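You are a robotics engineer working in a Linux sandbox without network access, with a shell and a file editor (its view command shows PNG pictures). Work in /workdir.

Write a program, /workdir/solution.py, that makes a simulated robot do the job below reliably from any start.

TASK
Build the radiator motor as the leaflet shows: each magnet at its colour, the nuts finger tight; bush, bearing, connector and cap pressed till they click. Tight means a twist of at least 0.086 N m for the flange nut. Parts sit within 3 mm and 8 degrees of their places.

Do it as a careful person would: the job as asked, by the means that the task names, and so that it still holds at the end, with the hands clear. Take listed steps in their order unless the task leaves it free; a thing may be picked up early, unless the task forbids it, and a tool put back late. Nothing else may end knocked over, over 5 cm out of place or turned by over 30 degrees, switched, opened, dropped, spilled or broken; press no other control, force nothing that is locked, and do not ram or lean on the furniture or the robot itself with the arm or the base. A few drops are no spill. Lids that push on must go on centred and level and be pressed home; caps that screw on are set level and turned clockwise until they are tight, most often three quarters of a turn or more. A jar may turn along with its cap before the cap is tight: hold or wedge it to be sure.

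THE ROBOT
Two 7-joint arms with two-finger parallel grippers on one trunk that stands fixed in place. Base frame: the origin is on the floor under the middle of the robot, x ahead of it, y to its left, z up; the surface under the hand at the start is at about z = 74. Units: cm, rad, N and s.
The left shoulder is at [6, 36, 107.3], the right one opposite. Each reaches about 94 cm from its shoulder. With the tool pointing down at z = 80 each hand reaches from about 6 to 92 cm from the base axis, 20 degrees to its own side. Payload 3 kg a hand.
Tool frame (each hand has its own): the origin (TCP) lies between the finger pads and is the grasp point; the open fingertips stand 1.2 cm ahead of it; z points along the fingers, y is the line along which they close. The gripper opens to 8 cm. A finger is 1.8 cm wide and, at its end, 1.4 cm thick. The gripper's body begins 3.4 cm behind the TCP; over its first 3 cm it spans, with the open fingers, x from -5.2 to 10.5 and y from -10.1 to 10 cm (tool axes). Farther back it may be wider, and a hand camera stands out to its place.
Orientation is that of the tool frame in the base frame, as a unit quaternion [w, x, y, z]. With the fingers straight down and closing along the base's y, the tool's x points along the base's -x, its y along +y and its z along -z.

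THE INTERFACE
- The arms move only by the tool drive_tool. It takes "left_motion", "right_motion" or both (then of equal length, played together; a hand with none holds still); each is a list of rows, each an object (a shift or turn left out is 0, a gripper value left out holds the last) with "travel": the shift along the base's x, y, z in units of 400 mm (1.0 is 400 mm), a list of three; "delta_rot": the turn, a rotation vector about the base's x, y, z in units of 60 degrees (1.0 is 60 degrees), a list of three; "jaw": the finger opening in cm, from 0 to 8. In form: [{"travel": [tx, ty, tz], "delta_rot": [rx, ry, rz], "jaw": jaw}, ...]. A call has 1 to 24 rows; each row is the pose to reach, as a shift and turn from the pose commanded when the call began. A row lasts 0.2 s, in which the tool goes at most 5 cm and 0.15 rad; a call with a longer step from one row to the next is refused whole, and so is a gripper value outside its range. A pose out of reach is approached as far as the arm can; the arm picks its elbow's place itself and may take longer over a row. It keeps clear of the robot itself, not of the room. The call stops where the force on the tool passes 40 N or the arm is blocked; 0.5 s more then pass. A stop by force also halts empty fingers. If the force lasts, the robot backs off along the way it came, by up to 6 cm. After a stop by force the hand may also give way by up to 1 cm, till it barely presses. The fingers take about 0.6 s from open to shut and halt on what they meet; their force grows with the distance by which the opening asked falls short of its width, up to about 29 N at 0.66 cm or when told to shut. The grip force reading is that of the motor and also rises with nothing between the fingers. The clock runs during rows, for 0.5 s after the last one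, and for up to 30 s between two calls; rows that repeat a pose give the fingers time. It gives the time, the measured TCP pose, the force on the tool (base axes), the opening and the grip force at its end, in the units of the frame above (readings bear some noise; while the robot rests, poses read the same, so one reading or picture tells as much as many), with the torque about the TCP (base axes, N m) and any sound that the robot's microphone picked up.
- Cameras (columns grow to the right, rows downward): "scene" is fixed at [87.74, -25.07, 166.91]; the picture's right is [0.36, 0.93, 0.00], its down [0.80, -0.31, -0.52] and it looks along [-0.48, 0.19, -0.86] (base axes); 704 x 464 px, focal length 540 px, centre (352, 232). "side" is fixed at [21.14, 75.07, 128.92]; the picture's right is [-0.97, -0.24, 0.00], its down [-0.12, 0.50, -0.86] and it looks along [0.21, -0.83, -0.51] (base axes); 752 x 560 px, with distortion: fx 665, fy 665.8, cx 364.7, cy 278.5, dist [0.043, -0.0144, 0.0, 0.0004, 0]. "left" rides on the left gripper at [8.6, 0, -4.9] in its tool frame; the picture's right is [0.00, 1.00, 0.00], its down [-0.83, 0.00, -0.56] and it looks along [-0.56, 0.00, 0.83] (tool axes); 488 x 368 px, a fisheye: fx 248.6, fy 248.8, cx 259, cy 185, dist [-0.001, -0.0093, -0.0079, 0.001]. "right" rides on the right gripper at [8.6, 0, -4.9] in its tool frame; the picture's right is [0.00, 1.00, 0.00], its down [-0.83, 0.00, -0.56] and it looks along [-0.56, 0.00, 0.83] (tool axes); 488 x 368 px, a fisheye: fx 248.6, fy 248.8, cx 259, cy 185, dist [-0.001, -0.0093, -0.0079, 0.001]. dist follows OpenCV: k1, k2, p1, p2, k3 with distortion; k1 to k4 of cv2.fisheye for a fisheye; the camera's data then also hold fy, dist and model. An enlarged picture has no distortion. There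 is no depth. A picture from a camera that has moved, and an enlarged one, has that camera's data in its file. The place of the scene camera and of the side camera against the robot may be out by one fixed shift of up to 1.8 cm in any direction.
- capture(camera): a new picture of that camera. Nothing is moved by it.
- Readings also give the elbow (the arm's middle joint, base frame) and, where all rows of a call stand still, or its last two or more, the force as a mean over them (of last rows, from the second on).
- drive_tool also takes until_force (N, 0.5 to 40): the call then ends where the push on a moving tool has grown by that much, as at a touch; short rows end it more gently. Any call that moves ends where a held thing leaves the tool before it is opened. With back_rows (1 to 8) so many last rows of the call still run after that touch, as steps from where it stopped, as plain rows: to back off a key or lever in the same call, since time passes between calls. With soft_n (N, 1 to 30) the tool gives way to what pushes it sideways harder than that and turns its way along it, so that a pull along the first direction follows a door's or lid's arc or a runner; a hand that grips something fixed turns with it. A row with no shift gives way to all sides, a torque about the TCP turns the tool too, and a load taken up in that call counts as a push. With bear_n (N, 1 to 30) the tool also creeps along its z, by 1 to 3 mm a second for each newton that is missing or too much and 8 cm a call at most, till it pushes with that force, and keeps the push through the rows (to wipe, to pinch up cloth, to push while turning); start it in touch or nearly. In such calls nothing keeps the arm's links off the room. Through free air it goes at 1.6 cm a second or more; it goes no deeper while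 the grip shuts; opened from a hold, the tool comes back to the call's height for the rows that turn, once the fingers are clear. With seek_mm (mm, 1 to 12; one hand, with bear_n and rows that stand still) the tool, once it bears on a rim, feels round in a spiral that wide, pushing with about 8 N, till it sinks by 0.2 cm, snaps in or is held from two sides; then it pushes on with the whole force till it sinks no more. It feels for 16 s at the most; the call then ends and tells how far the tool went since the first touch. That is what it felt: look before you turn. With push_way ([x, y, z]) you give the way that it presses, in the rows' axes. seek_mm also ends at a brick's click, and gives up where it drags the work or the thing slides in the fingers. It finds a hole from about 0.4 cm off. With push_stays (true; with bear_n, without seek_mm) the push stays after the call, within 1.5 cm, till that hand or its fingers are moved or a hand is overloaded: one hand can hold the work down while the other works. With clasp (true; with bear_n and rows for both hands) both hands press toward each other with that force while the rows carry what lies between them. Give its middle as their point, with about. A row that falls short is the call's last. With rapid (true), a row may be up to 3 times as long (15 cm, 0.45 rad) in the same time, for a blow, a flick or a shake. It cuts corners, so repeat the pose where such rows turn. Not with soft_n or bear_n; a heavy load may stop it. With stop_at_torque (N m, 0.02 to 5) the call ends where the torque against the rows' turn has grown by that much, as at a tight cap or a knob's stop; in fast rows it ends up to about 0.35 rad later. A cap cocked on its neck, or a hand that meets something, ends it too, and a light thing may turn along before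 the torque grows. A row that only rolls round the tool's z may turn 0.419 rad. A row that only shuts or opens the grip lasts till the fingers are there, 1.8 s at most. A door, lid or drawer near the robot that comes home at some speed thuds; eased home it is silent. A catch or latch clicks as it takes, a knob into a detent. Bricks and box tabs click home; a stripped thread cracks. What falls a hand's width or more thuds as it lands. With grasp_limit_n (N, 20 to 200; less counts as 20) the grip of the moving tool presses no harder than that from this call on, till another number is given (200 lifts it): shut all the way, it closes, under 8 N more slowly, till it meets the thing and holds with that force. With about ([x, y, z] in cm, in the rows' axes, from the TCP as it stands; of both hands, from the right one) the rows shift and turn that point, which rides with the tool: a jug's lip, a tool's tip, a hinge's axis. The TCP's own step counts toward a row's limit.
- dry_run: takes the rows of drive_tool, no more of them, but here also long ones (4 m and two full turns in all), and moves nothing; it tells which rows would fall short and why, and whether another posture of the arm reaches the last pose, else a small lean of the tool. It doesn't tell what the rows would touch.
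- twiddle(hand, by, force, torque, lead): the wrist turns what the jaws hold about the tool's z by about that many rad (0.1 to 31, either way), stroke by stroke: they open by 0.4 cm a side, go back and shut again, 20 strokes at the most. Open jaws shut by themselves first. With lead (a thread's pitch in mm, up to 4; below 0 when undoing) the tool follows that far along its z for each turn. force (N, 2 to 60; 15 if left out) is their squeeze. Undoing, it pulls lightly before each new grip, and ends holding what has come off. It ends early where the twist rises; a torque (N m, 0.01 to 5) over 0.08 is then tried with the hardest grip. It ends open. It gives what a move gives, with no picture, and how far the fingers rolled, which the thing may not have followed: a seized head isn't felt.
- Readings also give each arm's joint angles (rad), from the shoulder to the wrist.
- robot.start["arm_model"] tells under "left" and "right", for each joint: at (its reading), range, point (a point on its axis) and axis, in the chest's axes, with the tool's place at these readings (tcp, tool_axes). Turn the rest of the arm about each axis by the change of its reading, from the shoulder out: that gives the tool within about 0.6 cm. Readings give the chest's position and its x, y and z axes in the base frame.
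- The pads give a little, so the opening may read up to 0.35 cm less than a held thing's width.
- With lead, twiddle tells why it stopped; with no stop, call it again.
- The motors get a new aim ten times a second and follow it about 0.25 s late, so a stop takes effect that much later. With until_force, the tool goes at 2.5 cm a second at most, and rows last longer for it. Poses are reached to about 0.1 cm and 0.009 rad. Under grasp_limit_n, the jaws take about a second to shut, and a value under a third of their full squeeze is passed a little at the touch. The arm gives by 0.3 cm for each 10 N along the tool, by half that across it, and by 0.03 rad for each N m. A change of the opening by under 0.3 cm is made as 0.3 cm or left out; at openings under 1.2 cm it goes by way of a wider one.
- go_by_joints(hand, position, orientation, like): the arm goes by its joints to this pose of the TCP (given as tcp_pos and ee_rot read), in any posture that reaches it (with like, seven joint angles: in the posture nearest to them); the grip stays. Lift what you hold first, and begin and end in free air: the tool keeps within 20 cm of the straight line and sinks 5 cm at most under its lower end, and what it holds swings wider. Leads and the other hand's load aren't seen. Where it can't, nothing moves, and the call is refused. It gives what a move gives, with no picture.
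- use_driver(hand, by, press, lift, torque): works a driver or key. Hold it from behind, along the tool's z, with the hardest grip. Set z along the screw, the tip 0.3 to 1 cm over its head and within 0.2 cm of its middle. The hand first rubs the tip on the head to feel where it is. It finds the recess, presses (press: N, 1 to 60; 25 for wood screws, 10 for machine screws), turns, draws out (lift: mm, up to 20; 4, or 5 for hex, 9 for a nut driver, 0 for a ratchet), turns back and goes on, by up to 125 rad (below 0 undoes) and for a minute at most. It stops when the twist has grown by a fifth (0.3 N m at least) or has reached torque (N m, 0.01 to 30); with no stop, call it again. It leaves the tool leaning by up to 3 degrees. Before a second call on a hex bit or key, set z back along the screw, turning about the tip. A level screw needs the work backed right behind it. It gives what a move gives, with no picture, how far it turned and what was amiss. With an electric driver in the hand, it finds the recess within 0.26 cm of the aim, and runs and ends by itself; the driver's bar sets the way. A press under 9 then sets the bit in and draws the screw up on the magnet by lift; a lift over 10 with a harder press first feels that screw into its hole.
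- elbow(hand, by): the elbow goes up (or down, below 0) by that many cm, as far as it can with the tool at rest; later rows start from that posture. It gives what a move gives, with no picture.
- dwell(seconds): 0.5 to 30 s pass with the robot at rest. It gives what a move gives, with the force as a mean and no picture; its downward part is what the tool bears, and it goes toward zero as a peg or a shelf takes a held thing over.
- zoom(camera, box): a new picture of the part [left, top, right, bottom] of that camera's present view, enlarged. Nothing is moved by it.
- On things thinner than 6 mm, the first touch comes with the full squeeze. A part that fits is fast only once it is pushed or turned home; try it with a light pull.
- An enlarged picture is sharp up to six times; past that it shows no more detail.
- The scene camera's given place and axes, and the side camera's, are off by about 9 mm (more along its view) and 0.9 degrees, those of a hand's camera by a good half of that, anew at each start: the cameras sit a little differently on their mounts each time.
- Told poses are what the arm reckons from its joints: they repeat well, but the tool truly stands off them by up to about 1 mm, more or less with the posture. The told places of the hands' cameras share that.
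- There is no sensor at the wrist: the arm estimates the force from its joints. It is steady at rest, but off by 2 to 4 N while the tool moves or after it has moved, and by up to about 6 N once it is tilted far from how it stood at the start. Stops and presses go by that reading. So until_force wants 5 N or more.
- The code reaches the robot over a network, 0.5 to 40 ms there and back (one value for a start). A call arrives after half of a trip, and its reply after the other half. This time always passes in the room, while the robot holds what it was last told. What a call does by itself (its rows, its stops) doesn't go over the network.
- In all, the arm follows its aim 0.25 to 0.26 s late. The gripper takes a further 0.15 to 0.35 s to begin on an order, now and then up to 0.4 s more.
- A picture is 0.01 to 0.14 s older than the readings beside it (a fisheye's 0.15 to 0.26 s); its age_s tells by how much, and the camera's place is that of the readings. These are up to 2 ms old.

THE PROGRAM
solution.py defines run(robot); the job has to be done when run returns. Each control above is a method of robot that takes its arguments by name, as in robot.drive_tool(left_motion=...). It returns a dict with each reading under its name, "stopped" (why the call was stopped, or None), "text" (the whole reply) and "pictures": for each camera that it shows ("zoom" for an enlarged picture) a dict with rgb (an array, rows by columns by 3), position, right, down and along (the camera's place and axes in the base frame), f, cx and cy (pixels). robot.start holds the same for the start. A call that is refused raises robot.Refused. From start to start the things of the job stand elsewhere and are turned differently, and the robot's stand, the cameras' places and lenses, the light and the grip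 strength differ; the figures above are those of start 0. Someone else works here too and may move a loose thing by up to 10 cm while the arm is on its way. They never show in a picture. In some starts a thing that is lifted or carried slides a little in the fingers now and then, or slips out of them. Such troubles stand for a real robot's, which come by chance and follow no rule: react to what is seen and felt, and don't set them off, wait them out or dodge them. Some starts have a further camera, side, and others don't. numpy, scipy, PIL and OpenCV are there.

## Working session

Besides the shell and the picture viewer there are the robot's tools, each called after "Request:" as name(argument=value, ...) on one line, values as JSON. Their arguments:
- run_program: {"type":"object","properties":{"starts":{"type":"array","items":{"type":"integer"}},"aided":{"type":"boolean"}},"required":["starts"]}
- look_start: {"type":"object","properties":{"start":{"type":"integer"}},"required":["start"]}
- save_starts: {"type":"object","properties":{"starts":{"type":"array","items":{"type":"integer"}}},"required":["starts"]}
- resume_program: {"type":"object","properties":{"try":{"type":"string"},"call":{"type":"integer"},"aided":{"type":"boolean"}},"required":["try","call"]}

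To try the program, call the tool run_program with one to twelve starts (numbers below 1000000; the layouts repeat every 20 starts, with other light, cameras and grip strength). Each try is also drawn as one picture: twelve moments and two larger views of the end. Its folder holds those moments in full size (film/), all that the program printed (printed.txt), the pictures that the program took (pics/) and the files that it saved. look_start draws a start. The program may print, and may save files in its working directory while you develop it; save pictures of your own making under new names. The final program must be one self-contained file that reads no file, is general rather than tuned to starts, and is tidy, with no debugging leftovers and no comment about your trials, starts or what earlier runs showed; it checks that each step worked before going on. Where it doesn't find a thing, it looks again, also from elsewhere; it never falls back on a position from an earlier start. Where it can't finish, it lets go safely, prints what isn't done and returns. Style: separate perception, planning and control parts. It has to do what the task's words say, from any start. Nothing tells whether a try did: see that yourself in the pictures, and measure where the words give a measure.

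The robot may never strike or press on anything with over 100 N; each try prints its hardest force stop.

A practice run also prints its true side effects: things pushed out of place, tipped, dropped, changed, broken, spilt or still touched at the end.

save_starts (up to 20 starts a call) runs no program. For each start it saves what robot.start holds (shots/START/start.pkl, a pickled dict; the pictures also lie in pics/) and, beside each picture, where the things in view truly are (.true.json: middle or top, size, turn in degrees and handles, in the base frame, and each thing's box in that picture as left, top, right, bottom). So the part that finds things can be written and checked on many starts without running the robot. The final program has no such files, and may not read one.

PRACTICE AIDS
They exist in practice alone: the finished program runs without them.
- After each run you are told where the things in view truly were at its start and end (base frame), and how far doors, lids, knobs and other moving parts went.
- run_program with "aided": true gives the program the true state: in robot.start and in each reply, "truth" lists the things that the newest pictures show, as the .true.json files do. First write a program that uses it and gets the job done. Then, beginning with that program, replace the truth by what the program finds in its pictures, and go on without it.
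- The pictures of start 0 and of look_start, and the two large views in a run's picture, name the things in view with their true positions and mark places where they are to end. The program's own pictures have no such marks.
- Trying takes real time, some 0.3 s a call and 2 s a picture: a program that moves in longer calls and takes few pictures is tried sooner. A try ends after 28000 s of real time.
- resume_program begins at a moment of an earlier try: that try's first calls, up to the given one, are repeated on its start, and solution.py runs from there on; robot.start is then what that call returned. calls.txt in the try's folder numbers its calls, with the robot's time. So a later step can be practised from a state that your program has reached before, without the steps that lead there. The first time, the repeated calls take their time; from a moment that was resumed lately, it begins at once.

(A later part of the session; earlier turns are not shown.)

```bash
cd /workdir && cat src/f_plan.py src/g_arm.py src/h_job.py
```

```text
# =============================================================================
# Planning: tool attitudes, paths, clearance and grasps
# =============================================================================

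DOWN = np.diag([-1.0, 1.0, -1.0])
SHOULDER = vec(6, 36, 107.3)


def attitude(yaw, lean=0.0, roll=0.0):
    """The tool pointing down, turned by yaw; a positive lean lifts the camera's side."""
    return turn(yaw * Z) @ turn(lean * Y) @ turn(roll * X) @ DOWN


def easy_yaw(position, sign):
    """The yaw at which the last joint of the left (sign 1) or right (-1) arm is at mid range."""
    return heading(position - SHOULDER * (1, sign, 1)) - sign * 45 * DEG


def wrist_angles(T, sign):
    """Yaw, lean and roll of a tool pose, with the yaw unwound as the last joint has it."""
    R, middle = T[:3, :3] @ DOWN, easy_yaw(T[:3, 3], sign)
    return vec(middle + wrap(heading(R[:, 0]) - middle), np.arctan2(-R[2, 0], np.hypot(*R[:2, 0])),
               np.arctan2(R[2, 1], R[2, 2]))


def straight_line(start, target, sign, step, turn_step=0.13, ease=True):
    a, b = wrist_angles(start, sign), wrist_angles(target, sign)
    shift = (target - start)[:3, 3]
    count = int(np.ceil(max(np.linalg.norm(shift) / step, np.linalg.norm(b - a) / turn_step, 1)))
    shares = list(np.arange(1, count + 1) / count)
    if ease and np.linalg.norm(shift) / count > 1:
        shares = [0.4 / count] + shares[:-1] + [1 - 0.35 / count, 1]
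    return [pose(start[:3, 3] + s * shift, attitude(*(a + s * (b - a)))) for s in shares]


def viewpoint(point, distance, yaw, lean, dip=0.0):
    """The tool pose whose camera sees the point from that distance, dip above the picture's middle."""
    R = attitude(yaw, lean)
    sight = R @ turn(-(CAMERA_LEAN - dip) * Y) @ Z
    return pose(point - distance * sight - R @ MOUNT[:3, 3], R)


class Space:
    """Obstacles, and the room that they leave to a hand."""

    def __init__(self, bodies):
        self.bodies = [(shape, inverse(T), apply(T, shape.points), apply(T, shape.middle)) for shape, T in bodies]

    def gap(self, shape, T, limit):
        """The distance between the obstacles and a shape at T, if less than limit."""
        points, centre = apply(T, shape.points), apply(T, shape.middle)
        for other, back, corners, middle in self.bodies:
            if np.linalg.norm(middle - centre) > other.radius + shape.radius + limit:
                continue
            near = points[np.linalg.norm(points - middle, axis=1) < other.radius + limit]
            if len(near):
                limit = min(limit, other.distance(apply(back, near)).min())
            near = corners[np.linalg.norm(corners - centre, axis=1) < shape.radius + limit]
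            if len(near):
                limit = min(limit, shape.distance(apply(inverse(T), near)).min())
        return limit

    def room(self, tool, opening, limit=0.6):
        """The gap at the fingers, or that at the hand's body less a margin, whichever is smaller."""
        return self.gap(fingers(opening), tool, self.gap(HAND, tool, limit + 0.4) - 0.4)


class Grip:
    """A way to hold a part: the tool's pose in the part's frame and the width between the pads."""

    def __init__(self, tool, width):
        self.tool, self.width = tool, width
        self.opened = max(width + 0.8, 1.4)


def grips_from_above(height, width, angles, centre=(0, 0)):
    """Grips along the part's axis with the fingertips at that height above its base."""
    return [Grip(pose((*centre, height + TIP), attitude(a)), width) for a in angles]


ROUND = np.arange(24) * 15 * DEG
HALVES = vec(0, np.pi)
GRIPS = {
    "bush": grips_from_above(0.57, 2.0, ROUND),
    "magnet": grips_from_above(2.25, 0.6, HALVES + np.pi / 2, (-0.04, 0)),
    "armature": grips_from_above(4.25, 2.73, ROUND),
    "plate": [grip for a in (0, np.pi / 2, -np.pi / 2)
              for grip in grips_from_above(0.95, 0.43, HALVES + a + np.pi / 2, 4.83 * bearing(a)[:2])],
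    "brush": grips_from_above(0.6, 0.88, HALVES),
    "spacer": grips_from_above(0.17, 1.7, ROUND),
    "bearing": grips_from_above(0.2, 2.6, ROUND),
    "shield": grips_from_above(0.5, 3.22, ROUND),
    "nut": grips_from_above(0.27, 1.21, np.arange(6) * 60 * DEG),
    "cap": grips_from_above(0.2, 4.0, ROUND),
    "connector": grips_from_above(1.5, 1.95, HALVES),
}
SYMMETRY = {"plate": [0], "shield": [0], "magnet": [0], "brush": HALVES, "connector": HALVES}
REVERSIBLE = ("bush", "spacer", "bearing", "magnet")
LET_GO = {"magnet": 1.15}  # how far over its seat a part leaves the fingers


def pinches(thing):
    """Other ways to hold a part, in its frame: the closing axis, the width and the points that the pads may touch."""
    low, high = thing.shape.points.min(0), thing.shape.points.max(0)
    steps = np.linspace(0.1, 0.9, 7)
    if thing.kind in ("brush", "connector"):
        for k, axis in enumerate((X, Y, Z)):
            shares = np.array([np.insert(pair, k, 0.5) for pair in itertools.product(steps, steps)])
            yield axis, (high - low)[k], low + shares * (high - low)
    elif thing.kind == "magnet":
        yield Y, 5.48, vec(-0.62, 0, 0) + np.linspace(0.6, 2.28, 13)[:, None] * Z
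        yield Z, 2.88, np.array([(x, y, 1.44) for x in (-0.2, 0, 0.2) for y in steps - 0.5])
    elif thing.kind in ("bush", "spacer", "bearing", "nut", "cap"):
        across = np.cross(Z, thing.pose[2, :3])
        line = np.linspace(0.05, 0.95, 9)[:, None] * high[2] * Z
        for axis in [unit(across)] if np.linalg.norm(across) > 0.2 else map(bearing, ROUND[:12:2]):
            yield axis, 2 * high[0], line


def strain(tool, sign):
    """How far towards its end stop the last joint is turned, from 0 to about 1."""
    return abs(wrist_angles(tool, sign)[0] - easy_yaw(tool[:3, 3], sign)) / (160 * DEG)


class Planner:
    """Chooses grips and places for one arm, with the bench as it stands but for one thing."""

    def __init__(self, bench, thing, sign):
        self.bench, self.thing, self.sign = bench, thing, sign
        self.space, self.ground = Space(bench.bodies(thing)), Space(bench.ground())

    def merit(self, tool, opening):
        """How good a pose is for the hand to work at; None if it cannot."""
        if strain(tool, self.sign) > 0.93 or self.ground.room(tool, opening, 0.1) < 0.07:
            return None
        room = 0.6
        for back in (0, 1.2, 3.5):
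            room = self.space.room(tool @ pose(-back * Z), opening, room)
            if room < 0.03:
                return None
        return room - 0.3 * strain(tool, self.sign) ** 2

    def seatings(self, seats, grip):
        """(merit, pose in the housing's frame) for the ways in which the part may take one of the seats."""
        kind = self.thing.kind
        poses = [seat @ spin(a) for seat in seats for a in SYMMETRY.get(kind, ROUND)]
        lift = pose(LET_GO.get(kind, 0) * Z)
        return ranked((self.merit(self.bench.housing @ T @ lift @ grip.tool, grip.width + 0.5), T) for T in poses)

    def direct_grips(self, seats):
        """(merit, grip) for the grips that both take the part as it lies and bring it to a seat."""
        options, seatings = [], None
        for grip in GRIPS[self.thing.kind]:
            merit = self.merit(self.thing.pose @ grip.tool, grip.opened)
            if merit is not None:
                if seatings is None or self.thing.kind in SYMMETRY:
                    seatings = self.seatings(seats, grip)
                if seatings:
                    options.append((merit + 0.5 * seatings[0][0], grip))
        return ranked(options)

    def tipping_grips(self):
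        """(merit, grip, lean and TCP height at letting go) for standing the part up, or at least moving it."""
        thing = self.thing
        floor = apply(thing.pose, thing.shape.points)[:, 2].min()
        floor = min(self.bench.level(thing.middle), floor + 0.1)
        options = []
        for (axis, width, touch), side in itertools.product(pinches(thing), (1, -1)):
            closing, touch = side * thing.pose[:3, :3] @ axis, apply(thing.pose, touch)
            if abs(closing[2]) > 0.37:
                continue
            tips = fingers(width + 0.8).points
            leans = [(lean, R, max(depth_below(R, tips) + 0.13, depth_below(R, HAND.points) + 0.55))
                     for lean in np.arange(-40, 61, 4) * DEG for R in [attitude(0, lean)]]
            for lean, offset, rise in itertools.product(np.arange(-32, 49, 8) * DEG, (-0.6, -0.3, 0, 0.3, 0.6), (0, 0.3)):
                level = attitude(heading(closing) - np.pi / 2)
                R = turn(lean * closing) @ turn_between(level[:, 1], closing) @ level
                lowest = floor + max(depth_below(R, tips) + 0.13, depth_below(R, HAND.points) + 0.55)
                tcp = touch.mean(0) + offset * R[:, 0] - 0.3 * R[:, 2]
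                tool = pose(tcp + R[:, 2] * (max(lowest - tcp[2], 0) + rise) / R[2, 2], R)
                on_pad = apply(inverse(tool), touch)
                inset = np.min([0.9 - np.abs(on_pad[:, 0]), TIP - on_pad[:, 2], on_pad[:, 2] + 0.55], axis=0)
                cover = np.clip(inset / 0.3, 0, 1).mean()
                if cover > 0.12 and inset.max() > 0.22:
                    merit, *release = self.release(inverse(tool) @ thing.pose, leans)
                    if merit is not None:
                        options.append((merit + 3 * min(cover, 0.6) - 0.3 * lean ** 2,
                                        Grip(inverse(thing.pose) @ tool, width), *release))
        for grip in GRIPS[thing.kind]:
            options.append((2.0, grip, 0.0, grip.tool[2, 3] + 0.05))
        checked = []
        for merit, grip, *release in ranked(options):
            room = self.merit(thing.pose @ grip.tool, grip.opened)
            if room is not None:
                checked.append((merit + room, grip, *release))
                if len(checked) == 40:
                    break
        return ranked(checked)

    def release(self, inside, leans):
        """(merit, lean, TCP height) for letting go of the part so that it comes to rest as upright as can be."""
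        points, options = apply(inside, self.thing.shape.points), []
        for lean, R, lowest in leans:
            tilt = angle_between(R @ inside[:3, 2], Z)
            if self.thing.kind in REVERSIBLE:
                tilt = min(tilt, np.pi - tilt)
            quarters = round(tilt / (np.pi / 2))
            left = abs(tilt - quarters * np.pi / 2) / (13 * DEG if self.thing.kind == "magnet" else 24 * DEG)
            if left < 1:
                resting = depth_below(R, points) + 0.05
                drop = max(lowest - resting, 0)
                options.append((-10 * quarters - left ** 2 - (drop / 0.5) ** 2 - 0.3 * lean ** 2, lean, resting + drop))
        return (ranked(options) or [(None,)])[0]

    def free_spots(self):
        """Places on the mat on this arm's side, roomiest first."""
        housing = self.bench.housing
        post = Shape([ring(0, 0.3, 0.1, 4)], spacing=0.5)
        spots = [apply(housing, (x, self.sign * y, 0)) for x in np.arange(-13, 5, 2.0) for y in np.arange(4, 32, 2.0)]
        return ranked((self.space.gap(post, pose(spot), 6.5) - 0.03 * flat_distance(spot, self.thing.middle), spot)
                      for spot in spots)

    def set_downs(self, grip, lean, height):
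        """Tool poses at which to let go of the part on the mat, good ones first."""
        yaw = wrist_angles(self.thing.pose @ grip.tool, self.sign)[0]
        middle = apply(inverse(grip.tool), self.thing.shape.middle)
        for _, spot in self.free_spots()[:40:3]:
            options = []
            for angle in ROUND[::2]:
                R = attitude(yaw + angle, lean)
                tool = pose(spot - (R @ middle) * (1, 1, 0) + height * Z, R)
                merit = self.merit(tool, grip.opened + 0.6)
                if merit is not None and self.space.gap(self.thing.shape, tool @ inverse(grip.tool), 1) >= 1:
                    options.append((merit + 0.15 * R[0, 2], tool))
            yield from (tool for _, tool in ranked(options)[:4])


def route(start, target, sign, opening, space, floor):
    """Waypoints up, across at least at height floor, and down, that keep clear of the obstacles."""
    for height, pull in ((0, 0), (0, 8), (6, 8), (12, 12), (20, 14)):
        z = max(floor + height, min(start[2, 3], target[2, 3]))
        over = [shifted(T, max(z - T[2, 3], 0) * Z) for T in (start, target)]
        if pull:
            over[1:1] = [shifted(T, -pull * X * (T[0, 3] > 45)) for T in over]
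        legs = [T for a, b in zip(over, over[1:]) for T in straight_line(a, b, sign, 2.5, 0.25, ease=False)]
        if all(space.room(T, opening) >= 0.5 for T in legs):
            return over + [target]
    return None


# =============================================================================
# Control: one arm
# =============================================================================

class Trouble(Exception):
    """A step did not work out."""


class Link:
    """The robot's controls, keeping the newest readings."""

    def __init__(self, robot):
        self.robot, self.readings = robot, robot.start
        self.clicks = 0

    def call(self, control, **arguments):
        try:
            reply = getattr(self.robot, control)(**arguments)
        except self.robot.Refused as refusal:
            raise Trouble(f"{control} was refused: {refusal}") from refusal
        if "left_tcp_pos" in reply:
            self.readings = reply
            self.clicks += "click" in reply["text"]
        return reply


class Arm:
    """Moves one hand and takes pictures with its camera."""

    def __init__(self, link, side):
        self.link, self.side = link, side
        self.sign = 1 if side == "left" else -1
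        self.lens = link.readings["pictures"].get(side) or link.call("capture", camera=side)["pictures"][side]
        self.mount = MOUNT
        self.offset = np.zeros(3)  # from the told TCP to the one that the camera's told place implies
        self.bias = np.zeros(3)  # from this arm's reckoning to the frame shared by both arms

    def read(self, name):
        return self.link.readings[f"{self.side}_{name}"]

    @property
    def tool(self):
        w, x, y, z = self.read("ee_rot")
        return pose(self.read("tcp_pos") + self.offset + self.bias, Rotation.from_quat([x, y, z, w]).as_matrix())

    @property
    def opening(self):
        return self.read("opening")

    @property
    def force(self):
        return np.array(self.read("force"))

    def rows(self, poses, start, jaw=None):
        rows = [{"travel": ((T - start)[:3, 3] / 40).tolist(),
                 "delta_rot": (turn_of(T[:3, :3] @ start[:3, :3].T) / (60 * DEG)).tolist()} for T in poses]
        return {f"{self.side}_motion": rows if jaw is None else [dict(row, jaw=float(jaw)) for row in rows]}

    def follow(self, poses, jaw=None, **options):
        """Drives through the poses, one to a row; returns why it was stopped, if it was."""
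        start = self.tool
        for first in range(0, len(poses), 24):
            chunk = poses[first:first + 24]
            stopped = self.link.call("drive_tool", **self.rows(chunk, start, jaw), **options)["stopped"]
            if stopped:
                return stopped
            start = chunk[-1]
        return None

    def move(self, *targets, jaw=None, step=4.5):
        """Goes through free air along straight legs and comes to rest at the last target."""
        poses = []
        for start, target in zip((self.tool,) + targets, targets):
            if not np.allclose(start, target, atol=1e-3):
                poses += straight_line(start, target, self.sign, step)
        stopped = self.follow(poses + [targets[-1]], jaw)
        if stopped:
            raise Trouble(f"the {self.side} arm was stopped: {stopped}")
        if self.error(targets[-1])[0] > 0.25:
            self.follow(straight_line(self.tool, targets[-1], self.sign, 1.0), until_force=10)
        distance, angle = self.error(targets[-1])
        if distance > 1.0 or angle > 0.1:
            raise Trouble(f"the {self.side} arm fell short by {distance:.1f} cm and {angle:.2f} rad")

    def error(self, target):
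        return (np.linalg.norm((target - self.tool)[:3, 3]),
                np.linalg.norm(turn_of(target[:3, :3] @ self.tool[:3, :3].T)))

    def settle(self, target, tolerance=0.035, tries=4):
        """Works off what is left between the tool and a target close by."""
        for k in range(tries):
            shift = (target - self.tool)[:3, 3]
            twist = turn_of(target[:3, :3] @ self.tool[:3, :3].T)
            if np.hypot(*shift[:2]) < tolerance and abs(shift[2]) < 2 * tolerance and np.linalg.norm(twist) < 0.007:
                break
            self.follow([nudged(self.tool, np.r_[shift, twist] * (0.8 if k else 1.0))])

    def creep(self, shift, speed=1.5, force=8):
        """Moves slowly by shift until something resists; returns whether the whole way was made."""
        start, length = self.tool, np.linalg.norm(shift)
        count = int(np.ceil(length / (0.2 * speed))) or 1
        stopped = self.follow([shifted(start, shift * (k + 1) / count) for k in range(count)], until_force=force)
        return not stopped and (self.tool - start)[:3, 3] @ unit(shift) > length - 0.2

    def grip(self, opening):
        self.follow([self.tool] * 2, jaw=opening)
        return self.opening

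    def reaches(self, *targets):
        """Whether the arm could go through these poses from where it stands."""
        poses = []
        for start, target in zip((self.tool,) + targets, targets):
            poses += straight_line(start, target, self.sign, 60, 1.5, ease=False)
        return "fall short" not in self.link.call("dry_run", **self.rows(poses[:24], self.tool))["text"]

    def look(self, point, half):
        """An enlarged picture that reaches half (cm) to all sides of a point."""
        local = apply(inverse(self.tool @ self.mount), point)
        angle = angle_between(local, Z)
        middle = vec(self.lens["cx"], self.lens["cy"]) + self.lens["f"] * angle * unit(local[:2])
        height, width = self.lens["rgb"].shape[:2]
        reach = np.clip(self.lens["f"] * np.arctan(half / np.linalg.norm(local)), 30, height / 2)
        middle = np.clip(middle, 12, (width - 12, height - 12))
        box = np.clip(np.r_[middle - reach, middle + reach], 0, (width, height, width, height))
        picture = self.link.call("zoom", camera=self.side, box=box.tolist())["pictures"]["zoom"]
        view = View(picture, self.mount, self.opening, self.bias)
        self.offset += 0.6 * (view.tool - self.tool)[:3, 3]
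        return view


# =============================================================================
# Control: handling parts
# =============================================================================

def at_rest(shape, T, bench):
    """The pose that a part let go at T falls into."""
    up = max(np.r_[T[:3, :3].T, -T[:3, :3].T], key=lambda axis: axis[2])
    R = turn_between(up, Z) @ T[:3, :3]
    middle = apply(T, shape.middle)
    return pose((*(middle - R @ shape.middle)[:2], bench.level(middle) + depth_below(R, shape.points)), R)


class Hold:
    """A part in a hand, with its pose in the tool frame."""

    def __init__(self, arm, thing, grip):
        self.arm, self.thing, self.grip = arm, thing, grip
        self.inside = inverse(grip.tool)

    @property
    def pose(self):
        return self.arm.tool @ self.inside

    def tool_for(self, T):
        return T @ inverse(self.inside)


class Handler:
    """Takes, carries and offers up parts."""

    def __init__(self, link):
        self.link = link
        self.arms = [Arm(link, "left"), Arm(link, "right")]
        self.bench = None

    @property
    def cruise(self):
        """The TCP's height for crossing the bench."""
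        return self.bench.housing[2, 3] + 12

    def travel(self, arm, target, jaw=None, hang=0.0):
        waypoints = route(arm.tool, target, arm.sign, max(arm.opening, jaw or 0), Space(self.bench.bodies()),
                          self.cruise + hang)
        if waypoints is None:
            raise Trouble("there is no free way for the hand")
        arm.move(*waypoints, jaw=jaw)

    def refit(self, views, thing):
        level = self.bench.level(thing.middle)
        if thing.tilt < 4 * DEG and abs(thing.pose[2, 3] - level) < 0.3:
            flat = pose((*thing.pose[:2, 3], level), turn_between(thing.pose[:3, 2], Z) @ thing.pose[:3, :3])
            thing.pose, thing.match = fit(views, thing.shape, flat, (1, 1, 0.05), (0, 0, 0.3))
        else:
            thing.pose, thing.match = fit(views, thing.shape, thing.pose, (1, 1, 0.15), (0.1, 0.1, 0.3))

    def inspect(self, arm, thing, yaw):
        R = attitude(yaw)
        above = pose(thing.middle - R @ MOUNT[:3, 3], R)
        above[2, 3] = self.cruise + max(thing.shape.radius - 3, 0)
        self.travel(arm, above, jaw=5)
        views = [arm.look(thing.middle, thing.shape.radius + 2)]
        guess = search(views[0], thing.shape, [nudged(thing.pose,vec(0,0,0,0,0,a*DEG)) for a in (-6, 0, 6)], 1.5, keep=1)[0][1]
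        thing.pose = guess
        self.refit(views, thing)
        note("top", show(thing.pose), round(thing.match, 2))
        return views

    def take(self, arm, thing, grip, views):
        self.travel(arm, thing.pose @ grip.tool @ pose(-3.5 * Z), jaw=max(grip.opened, min(2 * thing.shape.radius, 4)))
        views.append(arm.look(thing.middle, thing.shape.radius + 0.7))
        self.refit(views, thing)
        note("two", show(thing.pose), round(thing.match, 2))
        tool = thing.pose @ grip.tool
        clear = min(TIP - apply(inverse(grip.tool), thing.shape.points)[:, 2].min() + 0.4, 3)
        arm.move(tool @ pose(-clear * Z), jaw=grip.opened)
        arm.settle(tool @ pose(-clear * Z), 0.06, 2)
        ok = arm.creep((tool - arm.tool)[:3, 3], 2.5)
        arm.settle(tool, 0.05, 2)
        note("at grasp", ok, (inverse(tool) @ arm.tool)[:3, 3], arm.force, wrist_angles(tool, arm.sign) / DEG)
        hold = Hold(arm, thing, grip)
        hold.inside = inverse(arm.tool) @ thing.pose
        arm.grip(0)
        note("shut", arm.opening, arm.read("grasp_force"), arm.force)
        self.bench.loose.remove(thing)
        return hold

    def fetch(self, arm, thing, seats):
        for _ in range(3):
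            planner = Planner(self.bench, thing, arm.sign)
            d = planner.direct_grips(seats)
            views = self.inspect(arm, thing, wrist_angles(thing.pose @ d[0][1].tool, arm.sign)[0] if d else 0)
            for _, grip in planner.direct_grips(seats)[:4]:
                if arm.reaches(thing.pose @ grip.tool):
                    return self.take(arm, thing, grip, views)
            self.stand_up(arm, thing, planner, views)
        raise Trouble("no grip")

    def stand_up(self, arm, thing, planner, views):
        for merit, grip, lean, height in planner.tipping_grips()[:12]:
            if not arm.reaches(thing.pose @ grip.tool):
                continue
            for tool in itertools.islice(planner.set_downs(grip, lean, height), 8):
                if arm.reaches(thing.pose @ grip.tool, tool):
                    note("stand up", merit, lean / DEG, height, tool[:3, 3], wrist_angles(tool, arm.sign) / DEG)
                    hold = self.take(arm, thing, grip, views)
                    self.travel(arm, shifted(tool, 1.0 * Z), hang=1)
                    self.see_held(hold)
                    arm.creep((tool - arm.tool)[:3, 3], 1.5, 6)
                    T = hold.pose
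                    arm.grip(grip.opened + 0.6)
                    arm.move(arm.tool @ pose(-3.5 * Z))
                    arm.look(T[:3, 3], 4)
                    if T[2, 2] < -0.5 and thing.kind in REVERSIBLE:
                        T = T @ pose(2 * thing.shape.middle[2] * Z, turn(np.pi * X))
                    thing.pose = at_rest(thing.shape, T, self.bench)
                    self.bench.loose.append(thing)
                    return
        raise Trouble("no way to stand it up")

    def see_held(self, hold, others=()):
        arm, shape = hold.arm, hold.thing.shape
        view = arm.look(apply(hold.pose, shape.middle), shape.radius + 0.6)
        T, match = fit([view], shape, view.tool @ hold.inside, (0.08, 0.1, 0.06), (0.03, 0.05, 0.03), 0.12,
                       others, view.tool[:3, :3], 0.01)
        note("held", show(inverse(view.tool) @ T @ inverse(hold.inside)), (inverse(view.tool) @ T - hold.inside)[:3, 3], round(match, 2))
        hold.inside = inverse(view.tool) @ T
        return view

    def see_motor(self, arm, hold=None):
        view = arm.look(apply(self.bench.housing, 4 * Z), 9)
        others = [(hold.thing.shape, view.tool @ hold.inside)] if hold else []
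        T, match = fit([view], self.bench.motor(), self.bench.housing, (0.15, 0.15, 0.1), (0.005, 0.005, 0.01), 0.12, others, play=0.005)
        note("motor", show(T), round(match, 2), (view.tool - arm.tool)[:3, 3])
        return arm.tool @ inverse(view.tool) @ T

    def offer(self, hold, seats, height):
        """Brings the held part to that height over its seat; returns the tool's pose when seated."""
        arm, bench = hold.arm, self.bench
        hang = max(hold.grip.tool[2, 3] - TIP, 0)
        seat = Planner(bench, hold.thing, arm.sign).seatings(seats, hold.grip)[0][1]
        self.travel(arm, hold.tool_for(shifted(bench.housing @ seat, (height + 0.6) * Z)), hang=hang)
        self.see_held(hold, bench.bodies())
        housing = self.see_motor(arm, hold)
        tool = hold.tool_for(housing @ seat)
        arm.settle(shifted(tool, (height + 0.2) * Z))
        note("offered", show(arm.tool @ inverse(tool))[3:], (arm.tool - tool)[:3, 3])
        return tool, seat
```

```bash
cd /workdir && cat dev.py dbg.py t3.py x.py e3.py mk.sh vv.py
```

```text
import glob,pickle,time,sys,os
_src=''.join(open(f).read() for f in sorted(glob.glob('/workdir/src/*.py')))
exec(compile(_src,'ALL','exec'))
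from mont import mont
np.set_printoptions(suppress=True,linewidth=200,precision=3)
def load(run,tag=None,hand=None,mount=None):
    out=[]
    for p in pickle.load(open(glob.glob(f'/workdir/runs/{run}*/views.pkl')[0],'rb')):
        if (tag is None or p['tag']==tag) and (hand is None or p['hand']==hand):
            m=MOUNT if mount is None else mount[p['hand']]
            v=View(p,m,p['opening']); v.hand=p['hand']; v.tag=p['tag']; out.append(v)
    return out
def draw(view,items,others=(),k=1,gain=None,flip=True):
    g=gain or min(2.5,230/np.percentile(view.rgb,97))
    im=np.clip(view.rgb[...,::-1]*g,0,255).astype(np.uint8)
    im=cv2.resize(im,None,fx=k,fy=k,interpolation=cv2.INTER_CUBIC)
    for (shape,T),c in zip(items,[(0,255,0),(255,0,255),(255,255,0),(0,0,255)]*9):
        _,px,_=visible_edges(shape,T,view,others)
        for p in px: cv2.circle(im,tuple(np.round(((p+.5)*k-.5)*16).astype(int)),14,c,-1,cv2.LINE_AA,4)
    return np.ascontiguousarray(im[::-1,::-1]) if flip else im
def profile_map(views,T,rs,zs,angles=None):
    a=np.arange(90)*4*DEG if angles is None else angles
    M=np.zeros((len(zs),len(rs)))
    for v in views:
        for i,z in enumerate(zs):
            P=np.stack([rs[:,None]*np.cos(a),rs[:,None]*np.sin(a),z+0*rs[:,None]*a],-1)
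            Q=P+0.01*np.stack([-np.sin(a),np.cos(a),0*a],-1)
            p=v.project(apply(T,P)); n=unit((v.project(apply(T,Q))-p)[...,::-1]*(1,-1))
            gx,gy=(sample(g,p) for g in v.slopes)
            e=edge_strength(gx,gy,n[...,:1],n[...,1:])[1]
            M[i]+=(e/(e+.06)).mean(1)
    return M/len(views)
def peaks(M,rs,zs,n=12):
    pk=np.argwhere((M==ndimage.maximum_filter(M,(9,3))))
    pk=sorted(pk,key=lambda p:-M[p[0],p[1]])[:n]
    return [(round(float(rs[j]),2),round(float(zs[i]),2),round(float(M[i,j]),2)) for i,j in pk]
def topview(v,T,z,half,res):
    g=np.arange(half,-half,-res)-res/2
    Xg,Yg=np.meshgrid(g,g,indexing='ij')
    im=sample(v.rgb,v.project(apply(T,np.stack([Xg,Yg,0*Xg+z],-1))))
    return np.clip(im[...,::-1]*min(2.5,230/np.percentile(v.rgb,97)),0,255).astype(np.uint8)
def tune(views,build,params,Ts,free=None,mounts=None,slack=0.1,iters=4,pose_spread=(1,1,1,.02,.02,.3),others=()):
    """Fit shape params (dict), poses Ts (dict keyed by view.key) and optionally mounts (dict by hand)."""
    names=list(free if free is not None else params); params=dict(params); keys=list(Ts); hs=list(mounts or [])
    n=len(names)+6*len(keys)+6*len(hs)
    for it in range(iters):
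        stage=max(0.02,slack/2**it)
        S=build(**params); D=[build(**{**params,k:params[k]+1e-4}) for k in names]
        R,O,W,SC=[],[],[],[]
        for v in views:
            if mounts: v.set_mount(mounts[v.hand])
            T=Ts[v.key]; eye=apply(inverse(T),v.eye)
            pts,px,nr=visible_edges(S,T,v,others)
            if not len(pts): continue
            allp,_=S.edges(eye); idx=[int(np.argmin(((allp-p)**2).sum(1))) for p in pts]
            J=np.zeros((len(pts),n))
            for j,d in enumerate(D):
                q=d.edges(eye)[0]
                if len(q)!=len(allp):
                    from scipy.spatial import cKDTree
                    dd,ii=cKDTree(q).query(pts); q=np.where(dd[:,None]<1e-3,q[ii],pts)
                else: q=q[idx]
                J[:,j]=((v.project(apply(T,q))-px)*nr).sum(1)/1e-4
            for j in range(6):
                e=np.eye(6)[j]*1e-4
                J[:,len(names)+6*keys.index(v.key)+j]=((v.project(apply(nudged(T,e),pts))-px)*nr).sum(1)/1e-4
                if mounts: J[:,len(names)+6*len(keys)+6*hs.index(v.hand)+j]=((v.pixels(apply(inverse(v.tool@nudged(mounts[v.hand],e))@T,pts))-px)*nr).sum(1)/1e-4
            sc=v.scale(T[:3,3]); o,s=edge_candidates(v,px,nr,int(max(4,2*stage*sc)))
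            R.append(J);O.append(o);W.append(s);SC.append(np.full(len(pts),sc))
        R,O,W,SC=map(np.concatenate,(R,O,W,SC))
        prior=np.diag(1/np.square(np.r_[[0.1]*len(names),list(pose_spread)*len(keys),[.5,.5,.5,.01,.01,.01]*len(hs)]))
        step=np.zeros(n)
        for width in np.geomspace(stage,stage/3,10):
            sg=np.maximum(width*SC,.9); gap=O-(R@step)[:,None]; w=W*np.exp(-.5*(gap/sg[:,None])**2); t=w.sum(1)
            aim=(w*O).sum(1)/(t+1e-9); A=R*(t/(t+.2)/(2*sg)**2)[:,None]
            step=np.linalg.solve(A.T@R+prior,A.T@aim)
        for j,k in enumerate(names): params[k]+=step[j]
        for j,k in enumerate(keys): Ts[k]=nudged(Ts[k],step[len(names)+6*j:][:6])
        for j,h in enumerate(hs): mounts[h]=nudged(mounts[h],step[len(names)+6*len(keys)+6*j:][:6])
    for v in views:
        if mounts: v.set_mount(mounts[v.hand])
    return {k:round(float(x),3) for k,x in params.items()}
def show(T): return np.r_[T[:3,3],turn_of(T[:3,:3])/DEG].round(2)
def loadv(run):
    out=[]
    with open(glob.glob(f'/workdir/runs/{run}*/views.pks')[0],'rb') as f:
        while True:
            try: p=pickle.load(f)
            except EOFError: break
            if p['rgb'].ndim<3: p['rgb']=cv2.imdecode(p['rgb'],1)
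            v=View(p,p['mount'],p['opening'],p['bias']); v.bias=p["bias"]; v.hand=p["hand"]; v.tag=p["tag"]; v.point=p['point']; v.call=p['call']; v.truth=p.get('truth'); out.append(v)
    return out
def loadc(s,run='016'):
    """views with the calibrated mounts, and the bench"""
    V=loadv(f'{run}_start{s}'); f=f'/workdir/cache/cal{run}_{s}.pkl'
    if not os.path.exists(f):
        H=pickle.load(open(glob.glob(f'/workdir/runs/{run}_start{s}/cal.pkl')[0],'rb'))[3]
        for v in V[:10]: v.set_mount(MOUNT)
        ml,TL,_=calibrate(V[1:5],H); mr,TR,_=calibrate(V[6:10],H)
        pickle.dump((ml,mr,(TR-TL)[:3,3],pose(TR[:3,3],turn(heading(TL[:3,0]+TR[:3,0])*Z))),open(f,'wb'))
    ml,mr,bias,H=pickle.load(open(f,'rb'))
    for v in V:
        if v.hand=='left': v.tool=shifted(v.tool,bias-v.bias)
        v.set_mount(ml if v.hand=='left' else mr)
    return V,H
RIV=[]
def note_rivals(r): RIV.append(r)


# ---- development hooks ----
import pickle as _pk, time as _tm
np.set_printoptions(suppress=True, linewidth=220, precision=2)
_VIEWS = []
_look, _call = Arm.look, Link.call
def _look2(self, point, half):
    v = _look(self, point, half)
    import sys
    v.number = len(_VIEWS)
    _VIEWS.append(dict(v._picture, rgb=cv2.imencode('.png',v._picture['rgb'])[1], truth=Link.last.get('truth'), hand=self.side, tag=sys._getframe(1).f_code.co_name, opening=self.opening, mount=self.mount, bias=self.bias.copy(), point=np.array(point), call=Link.count))
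    with open('views.pks', 'ab') as f: _pk.dump(_VIEWS[-1], f)
    return v
Link.count = 0
def _call2(self, control, **a):
    r = _call(self, control, **a); Link.count += 1; Link.last = r
    with open('replies.txt', 'a') as f:
        f.write(f"#{Link.count} {control} { {k: (v if 'motion' not in k else (len(v), np.round(np.array(v[-1]['travel'])*40,2).tolist(), v[-1].get('jaw'))) for k, v in a.items()} }\n{r['text']}\n")
    return r
_vinit = View.__init__
def _vinit2(self, picture, *a, **k): _vinit(self, picture, *a, **k); self._picture = picture
View.__init__ = _vinit2
Arm.look, Link.call = _look2, _call2
def show(T): return np.r_[T[:3,3],turn_of(T[:3,:3])/DEG].round(2)
def note(*a): print(f'[{Link.count} v{len(_VIEWS)-1}]', *a)
def extra(r): return [l for l in r['text'].split('\n') if not l.startswith(('left_','right_','chest','t:')) and 'joints allow' not in l]
from dev import *
def nm(n): return n.replace(' field','') if 'magnet' in n else n.split()[-1]
for s in map(int,sys.argv[1:]):
    V,H=loadc(s); b=Bench(H,find_leaflet([V[0],V[5]],H).pose)
    for i,v in enumerate(V):
        if v.tag!='run' or v.tool[2,3]<86.2: continue
        t0=time.time(); sc=Scan(v,b); RIV.clear(); th=sc.recognise(sc.zone(v.point,9)); dt=time.time()-t0
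        tr=min(v.truth,key=lambda t:flat_distance(t['centre'],v.point)); hit=False
        for t in th:
            near=min(v.truth,key=lambda q:flat_distance(q['centre'],t.middle)); d=flat_distance(near['centre'],t.middle)
            ok=d<1.3 and nm(near['name'])==t.name
            riv=max([(r.score,r.name) for rr in RIV for r in rr if r.name!=t.name and flat_distance(r.middle,t.middle)<1.5],default=(0,''))
            hit|=ok and near is tr
            print(s,i,'OK ' if ok else 'NEW' if d>2.5 else 'BAD',t.name.replace(' ','_'),round(t.score,2),'riv',round(riv[0],2),riv[1] or '-','tilt',round(t.tilt/DEG),near['tilt'] if ok else '',t.middle.round(1),'cover',np.round(Scan(v,b).cover(t),2),round(dt,1))
        if not hit: print(s,i,'MISS',tr['name'],[(r.name,round(r.score,2)) for rr in RIV for r in rr])
import pickle
def park(arm): return pose((42,arm.sign*42,104),attitude(0))
def downview(x,y,z): return viewpoint(vec(x,y,75),z-75,0,26*DEG,CAMERA_LEAN-26*DEG)
def overview(arm):
    arm.move(downview(50,0,116)); return arm.look(vec(50,0,75),30)
def calib(arm,rough):
    H=rough[:3,3]+3*Z; views=[]
    for yaw,lean,d in ((0,34,26),(-45,5,22),(45,-5,22),(135,5,22)):
        arm.move(viewpoint(H,d,-arm.sign*yaw*DEG,lean*DEG)); views.append(arm.look(H,8.5))
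    arm.mount,T,m=calibrate(views,rough); note(arm.side,show(T),np.round(m,2)); return T
def tile(h,arm,x,y):
    T=downview(x,y,108); sp=Space(h.bench.bodies())
    while sp.room(T,8)<0.6: T=shifted(T,2*Z)
    h.travel(arm,T); return arm.look(vec(x,y,75),17)
def top(h,arm,p,yaw):
    R=attitude(yaw); T=pose(p+4.2*R[:,0]-R@MOUNT[:3,3],R); T[2,3]=h.cruise+(2 if p[2]>77 else 0); return T
def run(robot):
    h=Handler(Link(robot)); L,R=h.arms
    for a in (R,L): a.move(pose((*a.tool[:2,3],106),a.tool[:3,:3]),park(a))
    v=overview(L); g=v.rgb.mean(2); r=int(4*v.scale(vec(50,0,78)))
    d=cv2.blur(g,(2*r,2*r))/cv2.blur(g,(5*r,5*r)); P=v.on_level(np.stack(np.meshgrid(np.arange(488),np.arange(488)),-1),77)
    d[(abs(P[...,0]-50)>8)|(abs(P[...,1])>13)]=9; c=P.reshape(-1,3)[d.argmin()]
    rough=search(v,SHAPES['housing'],[pose((c[0],c[1],74.9),turn(a*DEG*Z)) for a in range(-12,13,3)],2.5,keep=1,grain=.1)[0][1]
    TL=calib(L,rough); L.move(shifted(L.tool,8*Z),park(L)); overview(R); TR=calib(R,rough); R.move(shifted(R.tool,8*Z),park(R))
    L.bias=(TR-TL)[:3,3]; H=pose(TR[:3,3],turn(heading(TL[:3,0]+TR[:3,0])*Z))
    b=h.bench=Bench(H,H@pose((13,0,-.9))); pickle.dump((L.mount,R.mount,L.bias,H),open('cal.pkl','wb'))
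    things={}
    for arm,tiles in ((L,((38,38),(63,38),(63,8),(38,8))),(R,((38,-20),(67,-20),(67,-47),(38,-47)))):
        for x,y in tiles:
            tile(h,arm,x,y)
            for t in Link.last['truth']:
                if not any(flat_distance(t['centre'],k)<0.5 for k in things): things[tuple(t['centre'])]=t
        h.travel(arm,park(arm))
    pickle.dump(list(things.values()),open('things.pkl','wb')); note(len(things))
    things=[t for t in things.values() if 'shell' not in t['name'] and max(t['size'])<14]
    for t in things:
        if 'armature' in t['name']: b.loose.append(Thing('armature',pose(vec(*t['centre'])-3.5*Z)))
    sp=Space(b.bodies()); rng=np.random.default_rng(int(H[0,3]*100))
    for arm in (L,R):
        for t in sorted([t for t in things if (t['centre'][1]>H[1,3]+3)==(arm is L)],key=lambda t:t['centre'][1]):
            p=vec(*t['centre']); big=max(t['size'])>7
            for yaw in rng.permutation(np.arange(-60,61,20))*DEG-arm.sign*.4:
                A=top(h,arm,p,yaw); B=pose((p[0],p[1],t['foot_top_z'][1]+4.2),attitude(yaw))
                if min(sp.room(A,4),sp.room(B,4))>=0.6:
                    try: h.travel(arm,A,jaw=4); arm.look(p,8.5 if big else 6.5); h.travel(arm,B); arm.look(p,np.linalg.norm(t['size'])/2+1.2)
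                    except Trouble as e: note(t['name'],e)
                    break
        h.travel(arm,park(arm))
ML=np.array([[-0.00455, -0.82475, -0.56548, 8.29022], [0.99994, -0.00941, 0.00567, -0.25005], [-0.01, -0.56542, 0.82474, -4.1241], [0.0, 0.0, 0.0, 1.0]])
MR=np.array([[-0.00513, -0.8284, -0.56011, 8.24409], [0.99999, -0.00396, -0.0033, 0.03727], [0.00051, -0.56012, 0.82841, -4.93148], [0.0, 0.0, 0.0, 1.0]])
def setup(robot):
    h=Handler(Link(robot)); L,R=h.arms; L.mount,R.mount=ML,MR; L.bias=vec(0.0,0.19,0.11)
    b=h.bench=Bench(pose((52.135,-1.845,75.0)),pose((68,-0.8,74),turn(-2*DEG*Z)))
    def add(name,kind,x,y,z,yaw=0,R=None):
        t=Thing(kind,pose((x,y,z+0.1),turn(yaw*DEG*Z)@(np.eye(3) if R is None else R))); t.name=name; b.loose.append(t); N[name]=t
    add('bush','bush',37.6,-40.8,74); add('spacer','spacer',31.3,-32.4,74); add('bearing','bearing',63.8,-29,74.9)
    add('b1','brush',57.2,-32.5,74.9,-75); add('b2','brush',63.6,-17.1,74.9,-68); add('b3','brush',53.6,-22.2,74.9,164)
    add('n1','nut',39.1,-18,74.9,0); add('n2','nut',30.8,-19.7,74,0); add('n3','nut',33,-27.7,74); add('n4','nut',33.3,-44.1,74)
    add('cap','cap',43.05,-47.6,74); add('armature','armature',33.7,-7,74); add('plate','plate',55.6,13.47,74.9,0); add('shield','shield',59.67,30.04,74.9,26)
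    add('conn','connector',33,-14.45,74.7,0,turn(-90*DEG*X)@turn(90*DEG*Z))
    add('r2','magnet',0,0,0); T=np.array([[-0.115, -0.97, -0.216, 33.318], [0.026, -0.22, 0.975, 12.439], [-0.993, 0.106, 0.0, 74.316], [0.0, 0.0, 0.0, 1.0]]); N['r2'].pose=pose(T[:3,3],Rotation.from_matrix(T[:3,:3]).as_matrix())
    add('b4','brush',0,0,0); N['b4'].pose=pose((34.4,-0.4,75.15),turn(177*DEG*Z)@turn(38*DEG*Y))@pose((0,0,-.55))
    add('stand','stand',56.2,-17.7,74.9)
    for n,x,y,z,a in (('r1',43.3,31.3,74.9,77),('u1',40.6,22.5,74.9,-90),('u2',31.9,20,74,-147)):
        p=vec(x,y,0)+0.38*bearing(a*DEG); add(n,'magnet',p[0],p[1],z,a)
    return h,L,R,b
N={}
def down(arm,tool,force=6,speed=1.0,extra_depth=0.1):
    ok=arm.creep(((tool-arm.tool)[2,3]-extra_depth)*Z,speed,force); note('down',ok,(arm.tool-tool)[:3,3],arm.force,arm.opening,(arm.link.readings['stopped'] or '')[:60],heard(arm))
    return ok
def press(arm,n,rows=8,**o):
    s=arm.follow([arm.tool]*rows,bear_n=n,**o); note('press',n,s,arm.tool[:3,3],arm.force,arm.opening,heard(arm))
def check(h,arm,kind,seat,up=5,tw=(.05,.05,.05)):
    b=h.bench
    arm.move(shifted(arm.tool,up*Z)); v=arm.look(apply(b.housing@seat,SHAPES[kind].middle),SHAPES[kind].radius+1.5)
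    T,m=fit([v],SHAPES[kind],b.housing@seat,(.2,.2,.2),tw,0.2,b.bodies()); note('CHECK',kind,show(inverse(b.housing@seat)@T),round(m,2))
    b.built.append(Thing(kind,seat))
def mseat(a): return spin(a*DEG)@pose((MAGNET_CENTRE,0,LEDGE))
def have(b,*names):
    for n in names:
        t=N[n]; b.loose.remove(t); b.built.append(Thing(t.kind,SEAT[n]))
def bseat(a): return spin(a*DEG)@pose((2.55,0,4.68))
def nseat(k): return pose(STUDS[k]+6.23*Z)
SEAT=dict(bush=pose(FLOOR*Z),r1=mseat(90),u1=mseat(0),u2=mseat(180),r2=mseat(-90),armature=pose(FLOOR*Z),plate=pose(RIM*Z),b1=bseat(0),b2=bseat(90),b3=bseat(180),b4=bseat(-90),spacer=pose(5.8*Z),bearing=pose(6.42*Z),shield=pose(5.98*Z),n1=nseat(0),n2=nseat(1),n3=nseat(2),n4=nseat(3),cap=pose(6.8*Z),conn=pose((-6.255,0,4.7)))
def heard(arm): return [l for l in extra(arm.link.readings) if not l.startswith(('stops so','stopped in row'))]
cat src/*.py dbg.py e3.py ${1:-x.py} > solution.py; python3 -c "import solution"
import sys
from dev import *
run=sys.argv[1]; V=loadv(run); idx=[i for a in sys.argv[4:] for i in (range(int(a.split('-')[0]),int(a.split('-')[1])+1) if '-' in a else [int(a)])] or range(len(V))
ims=[]
for i in idx:
    if i>=len(V): continue
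    im=draw(V[i],[]); cv2.putText(im,f'{i} {V[i].tag}',(5,28),0,1,(0,255,255),2); ims.append(im)
mont(ims,int(sys.argv[2]),size=int(sys.argv[3]))
```

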